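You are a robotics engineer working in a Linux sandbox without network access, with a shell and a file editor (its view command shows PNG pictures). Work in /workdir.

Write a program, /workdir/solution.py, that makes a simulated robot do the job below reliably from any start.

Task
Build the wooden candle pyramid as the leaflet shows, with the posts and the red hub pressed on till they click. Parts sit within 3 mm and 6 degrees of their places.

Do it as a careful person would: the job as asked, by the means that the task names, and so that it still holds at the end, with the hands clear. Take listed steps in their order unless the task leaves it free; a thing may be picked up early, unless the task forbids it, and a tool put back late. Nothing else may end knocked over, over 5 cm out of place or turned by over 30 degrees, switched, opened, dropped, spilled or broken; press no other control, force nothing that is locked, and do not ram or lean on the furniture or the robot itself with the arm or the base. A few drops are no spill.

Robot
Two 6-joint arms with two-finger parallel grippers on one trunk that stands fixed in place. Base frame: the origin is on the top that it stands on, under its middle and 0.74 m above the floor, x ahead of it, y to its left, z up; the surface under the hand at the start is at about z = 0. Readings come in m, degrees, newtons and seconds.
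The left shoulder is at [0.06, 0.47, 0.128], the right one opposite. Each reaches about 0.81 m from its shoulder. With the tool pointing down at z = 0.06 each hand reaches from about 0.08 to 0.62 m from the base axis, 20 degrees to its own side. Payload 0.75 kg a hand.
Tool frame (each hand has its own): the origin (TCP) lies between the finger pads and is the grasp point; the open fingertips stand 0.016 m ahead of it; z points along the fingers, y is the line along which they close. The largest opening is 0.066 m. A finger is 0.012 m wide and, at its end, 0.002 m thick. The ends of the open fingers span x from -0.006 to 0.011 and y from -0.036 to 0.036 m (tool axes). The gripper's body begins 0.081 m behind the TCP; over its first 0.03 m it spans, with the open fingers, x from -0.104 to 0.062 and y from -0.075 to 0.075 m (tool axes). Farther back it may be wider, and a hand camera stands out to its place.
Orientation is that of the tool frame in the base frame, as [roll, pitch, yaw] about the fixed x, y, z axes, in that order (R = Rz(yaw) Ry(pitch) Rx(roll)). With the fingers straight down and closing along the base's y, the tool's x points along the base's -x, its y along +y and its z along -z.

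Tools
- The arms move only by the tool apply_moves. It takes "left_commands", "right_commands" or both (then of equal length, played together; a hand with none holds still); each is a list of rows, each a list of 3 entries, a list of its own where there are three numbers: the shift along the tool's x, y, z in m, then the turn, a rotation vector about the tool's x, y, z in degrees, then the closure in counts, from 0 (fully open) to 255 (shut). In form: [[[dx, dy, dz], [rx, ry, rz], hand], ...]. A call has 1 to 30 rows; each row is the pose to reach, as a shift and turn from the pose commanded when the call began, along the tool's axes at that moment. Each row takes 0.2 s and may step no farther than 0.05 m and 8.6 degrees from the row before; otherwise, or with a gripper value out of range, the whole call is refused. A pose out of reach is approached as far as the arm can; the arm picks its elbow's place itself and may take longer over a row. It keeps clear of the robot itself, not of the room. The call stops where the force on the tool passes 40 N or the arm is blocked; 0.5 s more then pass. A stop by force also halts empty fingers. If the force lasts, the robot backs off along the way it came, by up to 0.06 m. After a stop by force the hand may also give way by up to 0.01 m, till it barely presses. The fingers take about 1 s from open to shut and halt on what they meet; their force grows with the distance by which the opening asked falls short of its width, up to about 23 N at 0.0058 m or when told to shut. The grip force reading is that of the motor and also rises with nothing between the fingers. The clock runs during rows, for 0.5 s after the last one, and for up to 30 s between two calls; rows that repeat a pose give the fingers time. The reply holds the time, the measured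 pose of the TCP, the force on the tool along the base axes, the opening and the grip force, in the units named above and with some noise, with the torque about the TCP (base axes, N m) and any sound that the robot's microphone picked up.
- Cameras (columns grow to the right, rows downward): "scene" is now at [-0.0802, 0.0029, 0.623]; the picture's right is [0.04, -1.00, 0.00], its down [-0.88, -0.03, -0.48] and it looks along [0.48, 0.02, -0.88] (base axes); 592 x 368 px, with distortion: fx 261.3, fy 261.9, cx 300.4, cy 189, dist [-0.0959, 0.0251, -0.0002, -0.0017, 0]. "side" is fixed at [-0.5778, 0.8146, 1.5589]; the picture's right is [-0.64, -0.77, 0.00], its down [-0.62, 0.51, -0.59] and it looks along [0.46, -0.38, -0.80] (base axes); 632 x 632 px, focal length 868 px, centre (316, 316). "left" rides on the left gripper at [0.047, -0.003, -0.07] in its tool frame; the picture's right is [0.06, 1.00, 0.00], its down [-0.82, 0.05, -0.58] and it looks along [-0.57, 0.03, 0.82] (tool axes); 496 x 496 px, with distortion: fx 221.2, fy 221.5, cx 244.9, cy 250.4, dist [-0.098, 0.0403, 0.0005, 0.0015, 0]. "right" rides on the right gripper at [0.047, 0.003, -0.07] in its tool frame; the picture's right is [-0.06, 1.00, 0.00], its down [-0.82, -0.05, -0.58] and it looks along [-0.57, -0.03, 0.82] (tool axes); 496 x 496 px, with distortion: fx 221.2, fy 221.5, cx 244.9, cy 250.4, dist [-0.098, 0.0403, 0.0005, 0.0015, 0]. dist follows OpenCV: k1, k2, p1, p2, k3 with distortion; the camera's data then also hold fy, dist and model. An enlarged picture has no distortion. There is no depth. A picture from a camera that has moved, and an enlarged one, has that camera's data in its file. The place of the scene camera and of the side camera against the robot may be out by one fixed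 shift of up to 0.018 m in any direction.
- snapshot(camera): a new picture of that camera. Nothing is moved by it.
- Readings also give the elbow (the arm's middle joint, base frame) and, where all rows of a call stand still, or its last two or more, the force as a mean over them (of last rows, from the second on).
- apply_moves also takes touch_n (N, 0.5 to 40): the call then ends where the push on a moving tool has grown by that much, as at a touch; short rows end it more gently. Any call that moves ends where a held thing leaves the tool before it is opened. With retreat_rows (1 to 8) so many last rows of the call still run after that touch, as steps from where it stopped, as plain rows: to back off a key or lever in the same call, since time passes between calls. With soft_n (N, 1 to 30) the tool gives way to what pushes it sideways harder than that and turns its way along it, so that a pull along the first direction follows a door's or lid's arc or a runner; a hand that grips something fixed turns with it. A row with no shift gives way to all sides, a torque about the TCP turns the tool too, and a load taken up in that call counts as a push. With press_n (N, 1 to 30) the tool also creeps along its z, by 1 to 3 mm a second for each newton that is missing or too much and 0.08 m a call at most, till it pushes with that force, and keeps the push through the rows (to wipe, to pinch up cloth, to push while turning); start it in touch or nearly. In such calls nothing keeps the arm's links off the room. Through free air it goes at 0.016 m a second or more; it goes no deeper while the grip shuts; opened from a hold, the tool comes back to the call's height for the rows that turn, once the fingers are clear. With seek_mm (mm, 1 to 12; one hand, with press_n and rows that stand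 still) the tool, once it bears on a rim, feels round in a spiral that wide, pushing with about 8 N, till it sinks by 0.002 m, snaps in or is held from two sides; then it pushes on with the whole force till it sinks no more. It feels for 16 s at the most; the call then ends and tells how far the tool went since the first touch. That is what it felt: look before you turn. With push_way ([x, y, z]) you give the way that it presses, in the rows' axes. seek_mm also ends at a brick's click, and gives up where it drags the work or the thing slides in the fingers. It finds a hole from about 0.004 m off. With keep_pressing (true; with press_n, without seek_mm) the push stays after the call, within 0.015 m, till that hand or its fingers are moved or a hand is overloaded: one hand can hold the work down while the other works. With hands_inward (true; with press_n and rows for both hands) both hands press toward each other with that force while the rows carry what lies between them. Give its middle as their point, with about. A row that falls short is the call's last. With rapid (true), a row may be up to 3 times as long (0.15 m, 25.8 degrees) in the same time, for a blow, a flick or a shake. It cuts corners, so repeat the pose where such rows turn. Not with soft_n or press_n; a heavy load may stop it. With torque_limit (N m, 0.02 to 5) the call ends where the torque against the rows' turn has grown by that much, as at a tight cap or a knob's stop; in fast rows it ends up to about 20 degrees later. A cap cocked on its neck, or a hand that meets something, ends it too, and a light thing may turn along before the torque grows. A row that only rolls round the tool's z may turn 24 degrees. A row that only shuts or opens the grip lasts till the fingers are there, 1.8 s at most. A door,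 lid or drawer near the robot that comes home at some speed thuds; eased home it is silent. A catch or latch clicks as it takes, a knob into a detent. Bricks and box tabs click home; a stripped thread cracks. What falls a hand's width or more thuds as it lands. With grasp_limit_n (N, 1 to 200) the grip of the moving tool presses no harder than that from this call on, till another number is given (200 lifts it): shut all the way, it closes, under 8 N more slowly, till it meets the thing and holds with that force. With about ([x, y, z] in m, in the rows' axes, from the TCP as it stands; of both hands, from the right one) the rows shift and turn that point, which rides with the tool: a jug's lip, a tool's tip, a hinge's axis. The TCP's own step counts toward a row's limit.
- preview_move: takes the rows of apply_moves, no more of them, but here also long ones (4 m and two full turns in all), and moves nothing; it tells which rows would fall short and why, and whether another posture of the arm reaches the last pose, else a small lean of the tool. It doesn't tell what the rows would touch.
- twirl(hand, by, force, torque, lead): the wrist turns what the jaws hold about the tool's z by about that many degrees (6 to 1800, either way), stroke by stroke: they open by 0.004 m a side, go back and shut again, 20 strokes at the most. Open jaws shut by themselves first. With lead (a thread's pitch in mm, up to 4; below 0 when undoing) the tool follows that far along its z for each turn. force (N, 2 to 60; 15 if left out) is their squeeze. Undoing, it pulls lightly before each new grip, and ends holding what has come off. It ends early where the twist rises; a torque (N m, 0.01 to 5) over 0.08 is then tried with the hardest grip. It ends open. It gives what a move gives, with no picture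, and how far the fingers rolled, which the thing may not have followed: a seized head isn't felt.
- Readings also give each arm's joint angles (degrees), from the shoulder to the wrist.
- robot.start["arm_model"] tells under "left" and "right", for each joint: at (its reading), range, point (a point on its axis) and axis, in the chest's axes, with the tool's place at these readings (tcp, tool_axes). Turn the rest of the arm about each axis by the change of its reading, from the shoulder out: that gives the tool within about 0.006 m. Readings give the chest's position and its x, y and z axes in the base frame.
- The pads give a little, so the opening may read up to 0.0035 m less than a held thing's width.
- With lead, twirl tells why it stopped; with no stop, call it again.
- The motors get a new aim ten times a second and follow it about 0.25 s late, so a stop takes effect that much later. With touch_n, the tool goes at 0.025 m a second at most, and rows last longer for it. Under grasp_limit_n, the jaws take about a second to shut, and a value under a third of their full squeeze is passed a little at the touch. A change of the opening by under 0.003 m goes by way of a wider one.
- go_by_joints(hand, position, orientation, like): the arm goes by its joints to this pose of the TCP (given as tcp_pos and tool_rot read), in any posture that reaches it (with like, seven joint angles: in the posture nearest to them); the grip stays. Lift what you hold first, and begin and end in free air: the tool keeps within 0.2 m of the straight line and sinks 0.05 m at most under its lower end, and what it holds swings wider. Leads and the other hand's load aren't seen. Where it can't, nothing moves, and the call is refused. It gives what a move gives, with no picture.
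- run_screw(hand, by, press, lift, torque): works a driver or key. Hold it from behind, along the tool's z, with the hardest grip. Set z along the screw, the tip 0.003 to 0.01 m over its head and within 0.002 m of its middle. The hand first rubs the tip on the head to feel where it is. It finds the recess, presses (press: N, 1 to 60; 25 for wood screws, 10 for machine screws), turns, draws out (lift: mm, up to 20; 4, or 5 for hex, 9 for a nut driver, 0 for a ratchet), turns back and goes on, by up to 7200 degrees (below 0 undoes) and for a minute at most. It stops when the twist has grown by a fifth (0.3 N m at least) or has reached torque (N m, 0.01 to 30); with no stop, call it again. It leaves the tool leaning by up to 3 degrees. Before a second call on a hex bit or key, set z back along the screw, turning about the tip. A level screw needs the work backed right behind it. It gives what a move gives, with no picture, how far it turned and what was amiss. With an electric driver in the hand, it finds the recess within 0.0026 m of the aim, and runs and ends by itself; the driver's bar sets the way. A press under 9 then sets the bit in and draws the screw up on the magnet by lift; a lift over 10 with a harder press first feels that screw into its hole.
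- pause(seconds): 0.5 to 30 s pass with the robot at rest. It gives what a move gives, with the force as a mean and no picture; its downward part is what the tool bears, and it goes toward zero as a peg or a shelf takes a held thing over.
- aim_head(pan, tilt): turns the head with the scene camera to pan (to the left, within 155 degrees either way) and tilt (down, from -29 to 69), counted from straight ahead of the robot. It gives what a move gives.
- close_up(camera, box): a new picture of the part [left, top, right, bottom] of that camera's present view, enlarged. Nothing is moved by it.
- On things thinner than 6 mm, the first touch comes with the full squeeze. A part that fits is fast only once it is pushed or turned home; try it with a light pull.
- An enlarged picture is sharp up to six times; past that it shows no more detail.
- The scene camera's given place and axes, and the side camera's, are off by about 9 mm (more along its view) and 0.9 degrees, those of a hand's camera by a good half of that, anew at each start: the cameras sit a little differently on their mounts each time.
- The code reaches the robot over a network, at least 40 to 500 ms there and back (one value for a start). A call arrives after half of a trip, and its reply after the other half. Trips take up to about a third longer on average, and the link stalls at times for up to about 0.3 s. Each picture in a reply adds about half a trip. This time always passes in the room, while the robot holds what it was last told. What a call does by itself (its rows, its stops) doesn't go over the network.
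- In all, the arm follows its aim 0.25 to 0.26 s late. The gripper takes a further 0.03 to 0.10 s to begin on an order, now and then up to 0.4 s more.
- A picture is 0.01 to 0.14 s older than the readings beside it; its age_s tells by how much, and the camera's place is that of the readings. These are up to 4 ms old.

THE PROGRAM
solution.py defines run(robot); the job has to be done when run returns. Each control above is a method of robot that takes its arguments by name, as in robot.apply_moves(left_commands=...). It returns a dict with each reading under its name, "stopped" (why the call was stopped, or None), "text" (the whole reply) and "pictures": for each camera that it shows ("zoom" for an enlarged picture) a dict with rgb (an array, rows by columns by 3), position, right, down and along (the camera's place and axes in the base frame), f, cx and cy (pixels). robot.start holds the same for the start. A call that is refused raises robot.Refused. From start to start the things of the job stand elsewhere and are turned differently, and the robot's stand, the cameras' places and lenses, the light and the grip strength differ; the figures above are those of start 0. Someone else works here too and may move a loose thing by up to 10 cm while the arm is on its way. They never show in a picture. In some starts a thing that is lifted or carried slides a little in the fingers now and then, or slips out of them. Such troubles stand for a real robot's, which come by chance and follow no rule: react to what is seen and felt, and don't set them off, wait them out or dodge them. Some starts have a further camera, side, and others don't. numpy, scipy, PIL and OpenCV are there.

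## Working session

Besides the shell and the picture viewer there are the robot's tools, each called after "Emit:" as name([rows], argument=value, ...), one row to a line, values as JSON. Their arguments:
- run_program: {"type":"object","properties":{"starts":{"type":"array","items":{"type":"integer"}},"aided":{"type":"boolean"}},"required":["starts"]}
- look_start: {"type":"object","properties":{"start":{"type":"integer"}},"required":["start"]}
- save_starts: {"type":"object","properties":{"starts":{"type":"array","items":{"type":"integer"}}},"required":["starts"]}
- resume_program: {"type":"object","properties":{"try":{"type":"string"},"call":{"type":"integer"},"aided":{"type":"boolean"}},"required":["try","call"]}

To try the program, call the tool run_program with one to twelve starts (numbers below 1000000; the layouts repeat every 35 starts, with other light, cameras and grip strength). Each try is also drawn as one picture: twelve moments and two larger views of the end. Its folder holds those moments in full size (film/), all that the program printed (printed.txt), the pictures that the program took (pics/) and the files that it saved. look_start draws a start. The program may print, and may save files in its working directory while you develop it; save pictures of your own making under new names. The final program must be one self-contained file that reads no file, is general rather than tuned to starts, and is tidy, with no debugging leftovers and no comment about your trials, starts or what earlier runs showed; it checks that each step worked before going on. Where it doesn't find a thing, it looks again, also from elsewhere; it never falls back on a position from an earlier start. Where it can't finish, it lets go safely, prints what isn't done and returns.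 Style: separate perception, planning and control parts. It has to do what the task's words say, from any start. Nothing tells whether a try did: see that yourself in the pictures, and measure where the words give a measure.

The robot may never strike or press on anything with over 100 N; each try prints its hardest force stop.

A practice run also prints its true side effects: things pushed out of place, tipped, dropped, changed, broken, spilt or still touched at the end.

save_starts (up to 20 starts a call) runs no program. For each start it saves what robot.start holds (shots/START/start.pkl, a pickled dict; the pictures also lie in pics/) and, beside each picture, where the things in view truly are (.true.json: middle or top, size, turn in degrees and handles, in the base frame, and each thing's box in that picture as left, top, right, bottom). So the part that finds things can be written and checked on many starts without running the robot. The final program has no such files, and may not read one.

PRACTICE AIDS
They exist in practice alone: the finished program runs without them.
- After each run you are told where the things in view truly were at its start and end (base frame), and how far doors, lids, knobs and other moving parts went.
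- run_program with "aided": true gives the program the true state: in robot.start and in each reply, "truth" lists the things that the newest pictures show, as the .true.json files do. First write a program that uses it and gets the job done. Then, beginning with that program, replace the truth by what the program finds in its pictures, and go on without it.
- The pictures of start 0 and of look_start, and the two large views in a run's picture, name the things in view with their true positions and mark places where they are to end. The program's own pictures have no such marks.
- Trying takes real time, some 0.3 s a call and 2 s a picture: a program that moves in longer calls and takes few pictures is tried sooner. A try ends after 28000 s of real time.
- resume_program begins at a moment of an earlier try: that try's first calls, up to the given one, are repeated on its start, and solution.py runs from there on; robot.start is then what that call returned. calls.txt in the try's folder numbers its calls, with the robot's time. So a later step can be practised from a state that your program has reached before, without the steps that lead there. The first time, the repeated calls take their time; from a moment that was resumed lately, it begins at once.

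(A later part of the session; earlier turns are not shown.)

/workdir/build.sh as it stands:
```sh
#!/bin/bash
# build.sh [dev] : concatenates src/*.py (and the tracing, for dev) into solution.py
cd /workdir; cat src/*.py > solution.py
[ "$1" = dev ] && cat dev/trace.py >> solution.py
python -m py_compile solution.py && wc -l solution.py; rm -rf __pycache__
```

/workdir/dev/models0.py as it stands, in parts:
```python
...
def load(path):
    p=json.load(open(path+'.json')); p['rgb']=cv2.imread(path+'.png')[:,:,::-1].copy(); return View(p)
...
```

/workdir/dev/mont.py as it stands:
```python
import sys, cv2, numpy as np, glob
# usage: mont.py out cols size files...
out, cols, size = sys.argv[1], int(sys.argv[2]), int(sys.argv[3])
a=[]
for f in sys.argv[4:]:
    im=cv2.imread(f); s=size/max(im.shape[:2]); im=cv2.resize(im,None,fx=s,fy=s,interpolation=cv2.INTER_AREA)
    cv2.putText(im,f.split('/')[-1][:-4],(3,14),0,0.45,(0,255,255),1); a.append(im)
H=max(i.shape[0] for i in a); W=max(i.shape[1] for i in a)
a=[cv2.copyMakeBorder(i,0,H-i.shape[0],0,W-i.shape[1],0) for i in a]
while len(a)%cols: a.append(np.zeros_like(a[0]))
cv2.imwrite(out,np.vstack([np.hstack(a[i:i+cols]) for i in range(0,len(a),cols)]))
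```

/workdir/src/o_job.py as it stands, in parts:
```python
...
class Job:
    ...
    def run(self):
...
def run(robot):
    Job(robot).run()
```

View /tmp/m.png

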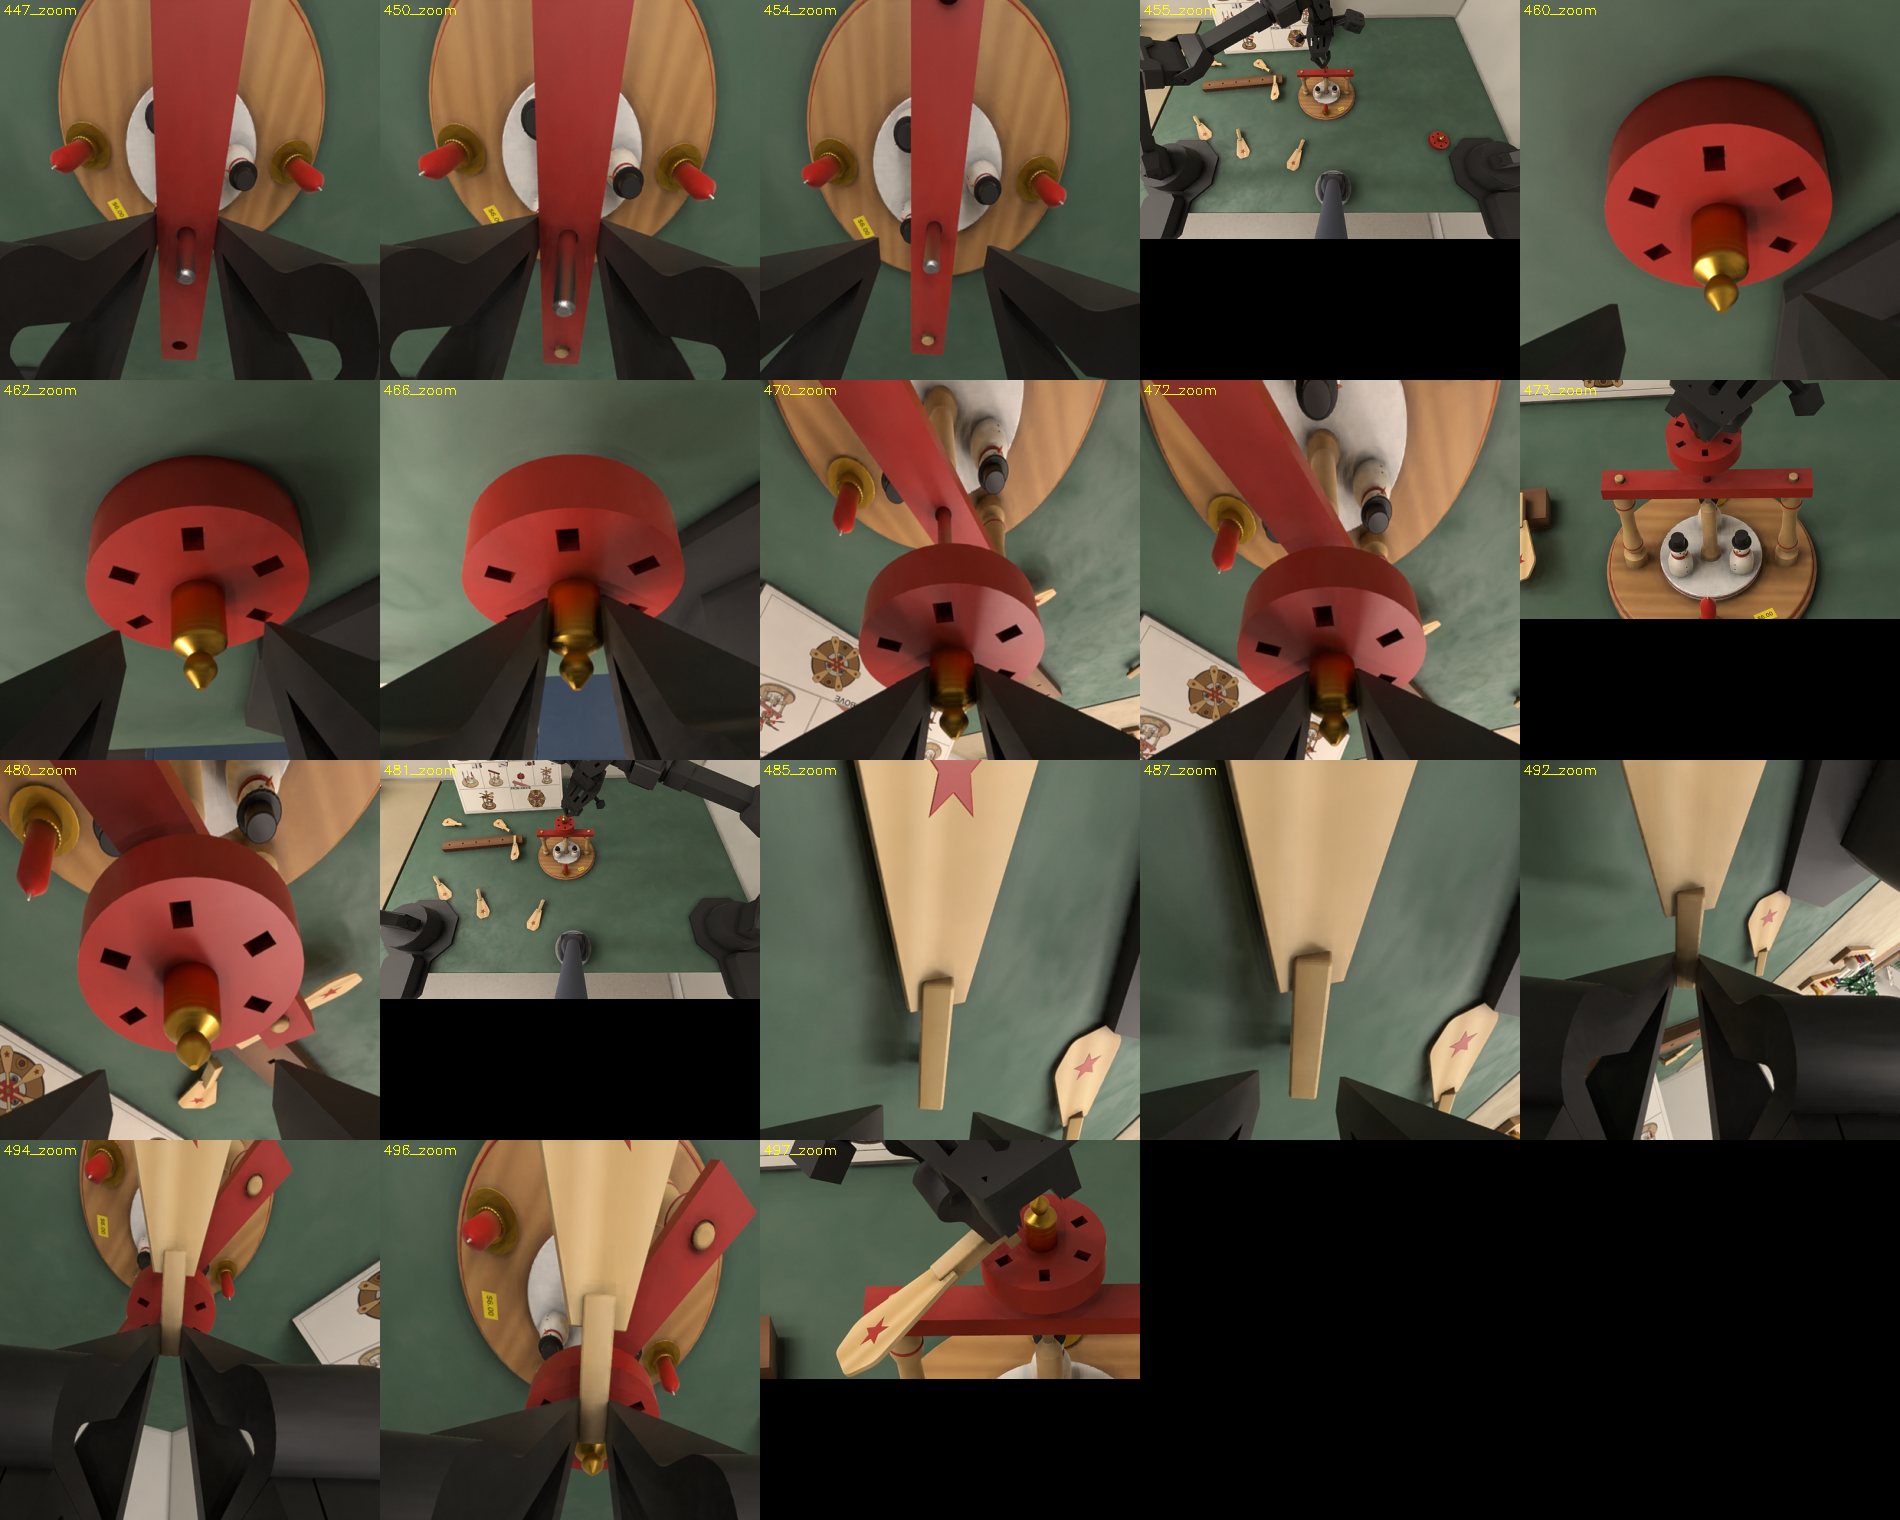

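```bash
cd /workdir && python - <<'E'
import json,glob,subprocess
fs=[]
for j in sorted(glob.glob('runs/036_start145/pics/*.json')):
    n=int(j.split('/')[-1][:3])
    d=json.load(open(j))
    if n>=497 and d['position'][2]>0.6: fs.append(j[:-4]+'png')
print(len(fs), [f.split('/')[-1][:3] for f in fs])
subprocess.run(['python','dev/mont.py','/tmp/m.png','6','320']+fs[:48])
E
```

```text
40 ['497', '507', '518', '527', '534', '541', '548', '556', '568', '576', '584', '599', '601', '602', '603', '604', '605', '606', '612', '622', '635', '650', '661', '669', '677', '692', '700', '707', '715', '725', '746', '763', '769', '779', '799', '814', '828', '846', '861', '874']
```

View /tmp/m.png

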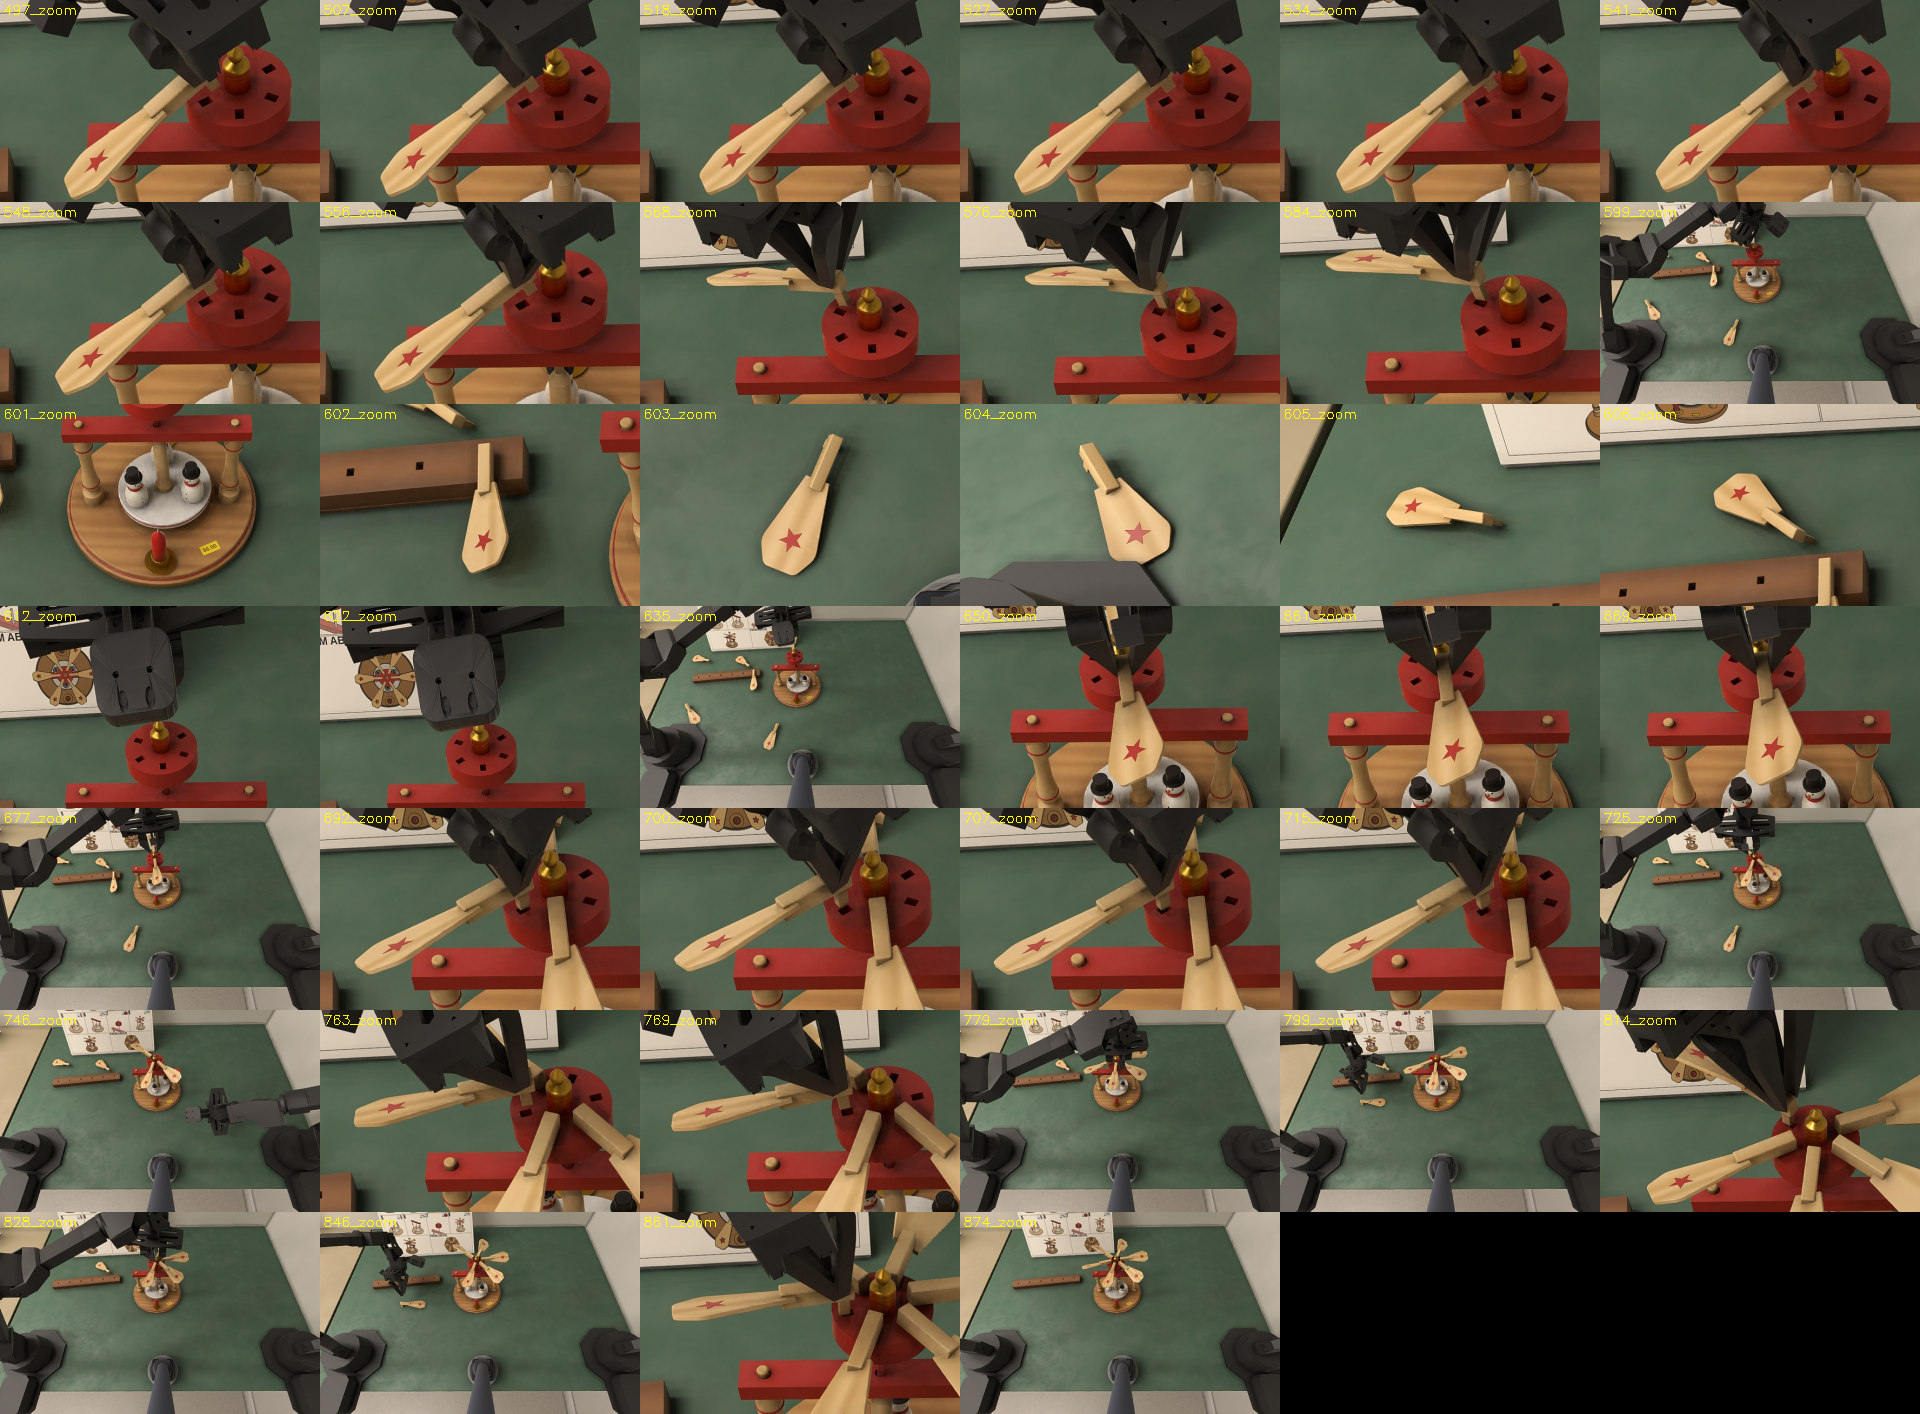

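```bash
cd /workdir && python dev/mont.py /tmp/m.png 5 380 $(ls runs/036_start145/pics/*.png | awk -F/ '{split($NF,a,"_"); if ((a[1]>=562 && a[1]<=601) || a[1]==506 || a[1]==507 || a[1]==555 || a[1]==556) print}')
```

```text
(no output)
```

View /tmp/m.png

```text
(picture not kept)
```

```bash
cd /workdir && cat src/c_parts.py
```

```text
# ======================================================================================
# The kit. Each part's origin lies in the face on which it rests once it is fitted.
# ======================================================================================

PLATE_TOP, WASHER_TOP, CUP_FLOOR, DISC_TOP, POST_SHOULDER, HUB_SEAT = 16, 19, 18, 8, 105, 140
POST_SPAN, CUP_SPAN, PEG_RING, SLOT_RING = 74, 82, 34, 21
PEG_BEARINGS = (-90, 30, 150)
BLADE_TWIST, RACK_TOP, SHAFT_TOP, VANE_SEAT = 28.6, 20, 152, 17.2
FINGER_TIP = 16


def make_base():
    solid = Solid().turned([(103, 0), (104.8, 1.3), (104.8, 8.4), (103.5, 10.2), (101.6, 10.3, RED),
                            (102.15, 11), (100.6, 12.1, WOOD), (100.3, 14.8), (99.2, 16),
                            (13.75, 16, BRASS), (13.75, 19), (2.93, 19), (2.93, 30), (1.95, 31), (0, 31)], WOOD)
    for side in (-1, 1):
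        solid.turned([(3.95, 16), (3.95, 27), (2.75, 28.2), (0, 28.2)], WOOD, (side * POST_SPAN, 0))
        solid.turned([(13.2, 16), (16.8, 18.15), (8.9, 18.3), (8.9, 29.2), (0, 29.2)], BRASS, (0, side * CUP_SPAN))
    return solid


def make_turntable():
    solid = Solid().turned([(0, 0), (49.4, 0), (50, 0.6), (50, 3.1, RED), (50.3, 4), (50, 4.95, WHITE), (50, 7.1),
                            (49.4, 8), (10.3, 8, WOOD), (10.3, 12), (6, 20.5), (7, 26), (7, 78), (3, 86.1, STEEL),
                            (2.95, 150.6), (1.6, 152), (0, 152)], WHITE)
    for angle in PEG_BEARINGS:
        solid.turned([(2.4, 8), (2.4, 14.8), (1.7, 15.8), (0, 15.8)], BRASS, heading(angle)[:2] * PEG_RING)
    return solid


def make_snowman():
    return Solid().turned([(0, 0), (10.3, 0), (11.5, 2.9), (11.5, 14.5), (10.75, 19), (9.6, 22), (7.1, 24.6, RED),
                           (7.85, 26.2), (6.85, 28.1), (6.2, 28.1, WHITE), (7.85, 31.5), (7.8, 34.5), (7, 37.5),
                           (5.9, 39, BLACK), (9, 39), (9, 40.5), (5.75, 40.5), (6.1, 50), (0, 50)], WHITE)


def make_post():
    return Solid().turned([(0, 0), (11, 0), (11, 14), (6.5, 19), (8.95, 24), (9, 28, RED), (9.75, 29), (9, 30, WOOD),
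                           (9.05, 33.5), (6.5, 50), (6.5, 74), (8.95, 82), (8.95, 87, RED), (9.75, 88),
                           (8.95, 89, WOOD), (8.95, 105), (3.95, 105), (3.95, 119.8), (2.85, 121), (0, 121)], WOOD)


def make_candle():
    return Solid().turned([(0, 0), (6.35, 0), (7, 0.9), (7, 47), (2, 55), (0, 55)], RED)


def make_crossbar():
    solid = Solid().box((-90, 90), (-11, 11), (0, 12), RED)
    for x, radius in ((-POST_SPAN, 4.4), (0, 3.7), (POST_SPAN, 4.4)):
        solid.turned([(radius, 12.02), (0, 12.02)], HOLE, (x, 0))
    return solid


def make_hub():
    solid = Solid().turned([(0, 0), (30, 0), (30, 16), (7.4, 16, BRASS), (7.4, 31.7), (3, 35), (4.5, 39),
                            (1.1, 44), (0, 44)], RED)
    for angle in range(0, 360, 60):
        solid.box((17.55, 24.45), (-2.45, 2.45), (15.95, 16.02), HOLE, spin(angle))
    return solid


def make_vane():
    solid = Solid().box((-5.9, 35.9), (-4.25, 4.25), (0, 10.2), WOOD)
    peg = [(x, y, z) for x in (-1, 1) for y in (-1, 1) for z in (0, -12)]
    tip = [(x * 2.2, y * 1.2, -13.2) for x in (-1, 1) for y in (-1, 1)]
    solid.block(np.vstack([np.array(peg) * (3.15, 2.15, 1), tip]), WOOD)
    blade = shift(z=5) @ pose(rot(X * BLADE_TWIST))
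    edge = [(28, 9), (77.6, 20.4), (82.6, 19.6), (94.4, 13), (96.1, 9.7)]
    solid.slab(edge + [(x, -y) for x, y in edge], -1.15, 1.15, WOOD, blade)
    middle = np.array([74.1, 0])
    for angle in range(0, 360, 72):
        rim = [middle + heading(angle + turn)[:2] * r for turn, r in ((-36, 3.83), (0, 9.25), (36, 3.83))]
        solid.slab([middle] + rim, 1.15, 1.2, RED, blade)
    return solid


def make_rack():
    solid = Solid().box((-20, 20), (-150, 150), (0, RACK_TOP), BROWN)
    for y in range(-125, 126, 50):
        solid.box((-3.5, 3.5), (y - 2.5, y + 2.5), (RACK_TOP - 0.05, RACK_TOP + 0.02), HOLE)
    return solid


def make_leaflet():
    """The card leans back; its origin is the middle of its front edge."""
    return Solid().slab([(0, 0), (195, 0), (151, 262)], -211, 211, PAPER, pose(rot(X * 90)))


@functools.lru_cache(64)
def make_fingers(gap, knuckles=True):
    """The two fingers in the tool's frame."""
    solid = Solid()
    tip = [(x, y, FINGER_TIP) for x in (-3, 7) for y in (0, 1.7)]
    root = [(-19.6, 4.6, -30), (-19.6, 22.4, -30), (16, 5.5, -30), (16, 22.4, -30)]
    knuckle = list(itertools.product((-27, 26), (4, 27), (-31, -81)))
    for side in (-1, 1):
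        for corners in (tip + root, knuckle)[:1 + knuckles]:
            solid.block((np.array(corners) + Y * gap / 2) * (1, side, 1), GRIPPER)
    return solid


def make_palm():
    """The gripper's rail, motor and two cameras, in the tool's frame."""
    solid = Solid().box((-22, 22), (-75, 75), (-114, -81), GRIPPER).box((-30, 24), (-21, 21), (-165, -110), GRIPPER)
    housing = [(-58, -118), (-97, -98), (-114, -124), (-74, -148), (-24, -140), (-24, -120)]
    return solid.box((22, 62), (-11, 11), (-98, -69), GRIPPER).slab(housing, -23, 23, GRIPPER, pose(rot(X * 90)))


def make_links():
    """The arm's links, each in the frame of the joint that moves it."""
    links = ([((-45, 45), (-52, 52), (-55, 25))],
             [((-22, 22), (-52, 52), (-20, 50)), ((-17, 17), (-17, 17), (50, 290)), ((-20, 82), (-50, 50), (268, 322))],
             [((-20, 20), (-50, 50), (-20, 45)), ((-17, 17), (-17, 17), (45, 200))],
             [((-24, 28), (-32, 32), (-100, 16))],
             [((-45, 20), (-24, 24), (-20, 45))])
    return [functools.reduce(lambda solid, box: solid.box(*box, GRIPPER), boxes, Solid()) for boxes in links]


def make_stand():
    """The fixed parts of the robot: the arms' feet and the head's mast."""
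    solid = Solid().turned([(48, 0), (48, 60), (28, 60), (28, 125), (0, 125)], GRIPPER)
    solid.box((-24, 24), (-24, 24), (0, 520), GRIPPER, pose(rot(Y * -19.5), (0, 0, 110)))
    for y in (-470, 470):
        solid.slab([108 * heading(22.5 + 45 * k)[:2] for k in range(8)], 0, 6, BLACK, shift(60, y))
        solid.turned([(68, 6), (68, 78), (0, 78)], GRIPPER, (60, y))
        solid.box((-130, 0), (y - 50, y + 50), (0, 50), GRIPPER)
    return solid


def make_room(low, high, walled):
    """What lies beyond the table's edges: a wall, or else a neighbour that is to be left alone."""
    solid = Solid()
    for turn, edge, wall in zip((0, 90, 180, 270), (high[0], high[1], -low[0], -low[1]), walled):
        solid.box((edge, edge + 3000), (-3000, 3000), (-5, 1500 if wall else 5), PAPER, spin(turn))
    return solid


def lying(z, pitch, roll=0.0):
    return pose(rot(Y * pitch) @ rot(X * roll), Z * z)


class Kind:
    """A sort of thing. It looks the same after a turn by its period; a period of 0 means it is round.

    Its rests are the ways in which it stays on a level surface, the usual one first."""

    def __init__(self, name, count, solid, colour, period, rests=(np.eye(4),)):
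        self.name, self.count, self.solid, self.colour = name, count, solid, colour
        self.period, self.rests = period, rests
        self.cloud = solid.cloud(max(8, solid.bounds()[1] / 15))

    def yaws(self, rest):
        """The headings in which it looks different enough to be searched for."""
        if self is LEAFLET:
            return range(-30, 31, 3)
        if tilt_of(rest) < 1 and self.period < 180 or self is BASE:
            return [0]
        return np.arange(0, self.period if self.period == 180 else 360, min(10, 600 / self.solid.bounds()[1]))

    def leans(self, frame):
        """By what angle a thing at this frame is off each of its rests."""
        if self.period < 180:
            return np.array([abs(tilt_of(frame) - tilt_of(rest)) for rest in self.rests])
        return np.array([angle_between(frame[2, :3], rest[2, :3]) for rest in self.rests])

    def lowest(self, frame):
        return carry(frame, self.cloud)[:, 2].min()

    def landed(self, frame):
        """A frame turned like this one, with the thing's middle over the origin and its lowest point on the table."""
        turned = pose(frame[:3, :3])
        return moved(turned, -np.r_[carry(turned, self.solid.bounds()[0])[:2], self.lowest(turned)])


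UPRIGHT = np.eye(4)
LEAFLET = Kind('leaflet', 1, make_leaflet(), PAPER, 360)
BASE = Kind('base', 1, make_base(), WOOD, 180)
RACK = Kind('rack', 1, make_rack(), BROWN, 180)
TURNTABLE = Kind('turntable', 1, make_turntable(), WHITE, 120, (UPRIGHT, lying(50, 108.5)))
CROSSBAR = Kind('crossbar', 1, make_crossbar(), RED, 180, (UPRIGHT, lying(11, 0, 90)))
HUB = Kind('hub', 1, make_hub(), RED, 60, (UPRIGHT, lying(30, 90), lying(32.4, 134)))
VANE = Kind('vane', 6, make_vane(), WOOD, 360, (lying(13, 9.7, -31.5), lying(5.5, -7.7, -79), lying(13, 3.8, 158)))
POST = Kind('post', 2, make_post(), WOOD, 0, (UPRIGHT, lying(11.3, 91.2)))
SNOWMAN = Kind('snowman', 3, make_snowman(), WHITE, 0, (UPRIGHT, lying(12.8, 95.5)))
CANDLE = Kind('candle', 2, make_candle(), RED, 0, (UPRIGHT, lying(7, 90)))
KINDS = (LEAFLET, BASE, RACK, TURNTABLE, CROSSBAR, HUB, VANE, POST, SNOWMAN, CANDLE)
STAYERS, RIDERS = (LEAFLET, BASE, RACK), (SNOWMAN, VANE)
RACK_SEATS = [shift(y=y) @ spin(yaw) @ lying(RACK_TOP + 1, 4) for y in range(-125, 126, 50) for yaw in (0, 180)]
PALM, LINKS, STAND = make_palm(), make_links(), make_stand()

# The leaflet's steps after the base: which kind goes onto which, and where.
STEPS = ((TURNTABLE, BASE, [shift(z=WASHER_TOP)]),
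         (SNOWMAN, TURNTABLE, [spin(angle) @ shift(PEG_RING, 0, DISC_TOP) for angle in PEG_BEARINGS]),
         (POST, BASE, [shift(x, 0, PLATE_TOP) for x in (-POST_SPAN, POST_SPAN)]),
         (CANDLE, BASE, [shift(0, y, CUP_FLOOR) for y in (-CUP_SPAN, CUP_SPAN)]),
         (CROSSBAR, BASE, [shift(z=PLATE_TOP + POST_SHOULDER)]),
         (HUB, TURNTABLE, [shift(z=HUB_SEAT)]),
         (VANE, HUB, [spin(angle) @ shift(SLOT_RING, 0, VANE_SEAT) for angle in range(0, 360, 60)]))
```

```bash
cd /workdir && cp solution.py bak/solution_final_ctx9.py && ./build.sh dev && cat src/g_eyes.py
```

```text
2715 solution.py


# ======================================================================================
# Perception: taking pictures and measuring known things in them
# ======================================================================================

def camera_frame(picture):
    left, _, right = np.linalg.svd(np.c_[picture['right'], picture['down'], picture['along']])
    return pose(left @ right, 1000 * np.array(picture['position']))


class Camera(Body):
    def __init__(self, belief, name, picture):
        super().__init__(belief)
        self.name, self.palette = name, Palette(picture['rgb'], 3.5 if name in SIDES else 4.2)
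        self.size = np.array(picture['rgb'].shape[1::-1])
        self.lens = np.array([[picture['f'], 0, picture['cx']], [0, picture.get('fy', picture['f']), picture['cy']], [0, 0, 1]])
        self.distortion = np.array(picture.get('dist', np.zeros(5)), float)

    def box_round(self, points, margin, zoom=6):
        """The part of the picture, in its proportions, that shows these points of the world."""
        seen = carry(inverse(self.world()), points)
        seen = np.c_[np.clip(seen[:, :2] / seen[:, 2:].clip(10), -1.3, 1.3), np.ones(len(seen))]
        pixels = cv2.projectPoints(seen, np.zeros(3), np.zeros(3), self.lens, self.distortion)[0][:, 0]
        low, high = np.clip(pixels.min(0) - margin, 0, self.size), np.clip(pixels.max(0) + margin, 0, self.size)
        size = self.size * np.clip(((high - low) / self.size).max(), min(1 / zoom, 1), 1)
        corner = np.clip((low + high - size) / 2, 0, self.size - size)
        return [int(value) for value in (*corner, *(corner + size))]


class Eyes:
    """Measures things with the cameras and corrects the belief."""

    FINEST, CLEAR = 0.2, 0.72

    def __init__(self, rig, scene):
        self.rig, self.belief, self.scene = rig, rig.belief, scene

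    def take(self, camera, box):
        picture = self.rig.call('close_up', camera=camera.name, box=box)['pictures']['zoom']
        if camera.name in self.rig.hands:
            self.rig.hands[camera.name].follow(camera_frame(picture) @ inverse(camera.link))
        else:
            camera.link = camera_frame(picture)
        return View(picture, camera.palette)

    def frame(self, camera, bodies, slack=0):
        """A close-up of these things, with room for the doubt about them."""
        points = np.vstack([carry(body.world(), body.kind.cloud) for body in bodies])
        zoom = 6
        for body in bodies:
            frame, spread, _ = self.belief.between(camera, body)
            scale = norm(carry(frame, body.kind.solid.bounds()[0])) / camera.lens[0, 0]
            slack = max(slack, 2.5 * np.sqrt(np.diag(spread)[:3].max()) / scale)
            zoom = min(zoom, scale / self.FINEST)
        return self.take(camera, camera.box_round(points, 8 + slack, zoom))

    def others(self, camera, *without):
        """All else that may show or hide something, in the camera's frame."""
        hand, eye = self.rig.hands.get(camera.name), inverse(camera.world())
        shapes = self.scene.shapes(hand, *without) + (hand.shapes()[:1] if hand else [])
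        return [(solid, eye @ frame) for solid, frame in shapes]

    def fit(self, camera, view, body, change=np.eye(4)):
        """The best fit near where the thing is believed to be after this change."""
        prior, spread, _ = self.belief.between(camera, body)
        steps = adjoint(inverse(change))
        prior, spread = prior @ change, steps @ spread @ steps.T + Belief.MODEL_ERROR
        sight = (view, body.kind.solid, self.others(camera, body))
        best = Fit([sight], prior, spread)
        start = best_shift(sight, prior, spread)
        if norm(start[:3, 3] - best.frame[:3, 3]) > 1.5:
            best = max(best, Fit([sight], prior, spread, start), key=Fit.merit)
        best.change = change
        return best

    def measure(self, camera, view, body, changes=(np.eye(4),)):
        """Fits the thing near where it is believed to be, or may have slid. Gives the fit; None if it is not there."""
        fit = max((self.fit(camera, view, body, change) for change in changes), key=Fit.merit)
        if fit.support < self.CLEAR and body.slack is not None:
            firm = self.belief.spread.copy()
            body.loosen(*body.slack)
            loose = max((self.fit(camera, view, body, change) for change in changes), key=Fit.merit)
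            if loose.trusted() and loose.support > fit.support + 0.1:
                fit = loose
            else:
                self.belief.spread = firm
        if not fit.trusted():
            return None
        body.change(fit.change)
        self.belief.learn(camera, body, fit.frame, fit.information, fit.pull)
        return fit

    def look(self, camera, body):
        """Takes a picture of a thing and measures it; if it rides round on another, that one first."""
        if not self.scene.rides(body):
            return self.measure(camera, self.frame(camera, [body]), body)
        self.scene.right_rotor()
        view = self.frame(camera, [body, body.parent])
        self.measure_turning(camera, view, body.parent)
        return self.measure(camera, view, body)

    def glance(self, camera, bodies):
        """Takes in what one picture shows clearly of these things."""
        view = self.frame(camera, bodies)
        for body in bodies:
            fit = self.fit(camera, view, body)
            if fit.trusted() and fit.support > self.CLEAR:
                self.belief.learn(camera, body, fit.frame, fit.information, fit.pull)

    def measure_turning(self, camera, view, body):
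        """Measures a thing that may have turned about its axis by any angle."""
        prior, frame = self.belief.between(camera, body)[0], self.fit(camera, view, body).frame
        missed = [thing.kind for thing in self.scene.lost() if body.parent]
        seats = [seat for seat in self.scene.seats
                 if seat.parent is body and seat.kind in RIDERS and (seat.part or seat.kind in missed)]
        dial = Dial(view, body.kind, frame @ spin(-difference(prior, frame)[5]), self.others(camera, *self.scene.family(body)))
        angle, lead = dial.read(seats)
        body.change(spin(angle))
        body.loosen((0.1, 0.1, 0.1, 0.2, 0.2, 3 if lead > 20 else 10))
        return self.measure(camera, view, body)

    def find_mount(self, hand):
        """Finds where the camera sits on the hand from the fingers, seen at two openings."""
        sights = []
        for gap in (26, 56):
            hand.set_gap(gap)
            view = self.take(hand.camera, [int(side) for side in hand.camera.size.take([0, 1, 0, 1]) * (0.22, 0.2, 0.78, 0.76)])
            sights.append((view, make_fingers(hand.gap, False), ()))
        prior = start = inverse(hand.camera.link)
        for reach, step, width in ((18, 2, 6), (2, 0.5, 3)):
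            offsets = grid(*[np.arange(-reach, reach + step, step)] * 3)
            scores = sum(Outline(view, solid, start).scan(offsets, width) for view, solid, _ in sights)
            start = moved(start, offsets[scores.argmax()])
        fit = Fit(sights, prior, np.diag(np.square([7, 7, 7, 0.6, 0.6, 0.6])), start)
        if fit.support > 0.45:
            hand.camera.put(hand, prior @ inverse(fit.frame), (0.15, 0.15, 0.2, 0.1, 0.1, 0.1))
        return fit.support > 0.45


class Dial:
    """Finds how far a thing has turned about its axis, by drawing it at every angle and comparing the colours.

    Evidence is the area, in square mm, by which a drawing agrees better with the picture."""

    ANGLES = np.arange(0, 360, 3)

    def __init__(self, view, kind, frame, others):
        self.view, self.kind, self.frame, self.others = view, kind, frame, others

    def evidence(self, kind, local, angles, backdrop):
        """For each angle: what is gained by drawing a thing at this place, turned so, over the backdrop."""
        view, points = self.view, carry(local, kind.cloud)
        middle = Z * (points[:, 2].min() + points[:, 2].max()) / 2
        radius, middle = np.linalg.norm(points - middle, axis=1).max(), carry(self.frame, middle)
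        stride = max(1.0, view.focal / norm(middle) * min(radius / 50, 2))
        pixels = grid(*(np.arange(2, size - 2, stride) for size in view.size))
        pixels = pixels[np.linalg.norm(np.cross(view.rays(pixels), middle), axis=1) < radius]
        rays = view.rays(pixels)
        depth, stuff = cast_all(backdrop, rays)[:2]
        before, gains = view.like(stuff, pixels), []
        for angle in angles:
            far, material = cast_all([(kind.solid, self.frame @ spin(angle) @ local)], rays)[:2]
            gains.append((view.like(material, pixels) - before)[far < depth].sum())
        return np.array(gains) * (stride * norm(middle) / view.focal) ** 2

    def read(self, seats):
        """The likeliest angle, given that these seats are or may be filled, and its lead over the average."""
        scores = self.evidence(self.kind, np.eye(4), self.ANGLES[self.ANGLES < self.kind.period], self.others)
        scores = np.resize(scores, len(self.ANGLES))
        if seats:
            local = spin(-yaw_of(seats[0].frame)) @ seats[0].frame
            rider = self.evidence(seats[0].kind, local, self.ANGLES, self.others + [(self.kind.solid, self.frame)])
            for seat in seats:
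                scores += np.roll(rider.clip(-100 if seat.part else 0), -round(yaw_of(seat.frame) / 3))
        best = (scores - 0.3 * np.abs(wrap(self.ANGLES))).argmax()
        return wrap(self.ANGLES[best]), scores[best] - scores.mean()


def best_shift(sight, frame, spread):
    """The frame, shifted within its doubt to where the colours along the outline agree best."""
    view, solid, others = sight
    outline = Outline(view, solid, frame, others)
    sizes, axes = np.linalg.eigh(frame[:3, :3] @ spread[:3, :3] @ frame[:3, :3].T)
    middle, radius = solid.bounds()
    middle = carry(frame, middle)
    across = np.maximum(np.linalg.norm(np.cross(axes.T, unit(middle)), axis=1), radius / norm(middle))
    stride = max(1.5 * outline.scale, (np.sqrt(sizes.clip(0)) * across).max() / 6)
    counts = (3 * np.sqrt(sizes.clip(0)) * across / stride).astype(int)
    offsets = grid(*(np.arange(-count, count + 1) for count in counts)) * (stride / across) @ axes.T
    return moved(frame, offsets[outline.scan(offsets, max(2, stride / outline.scale)).argmax()])
```

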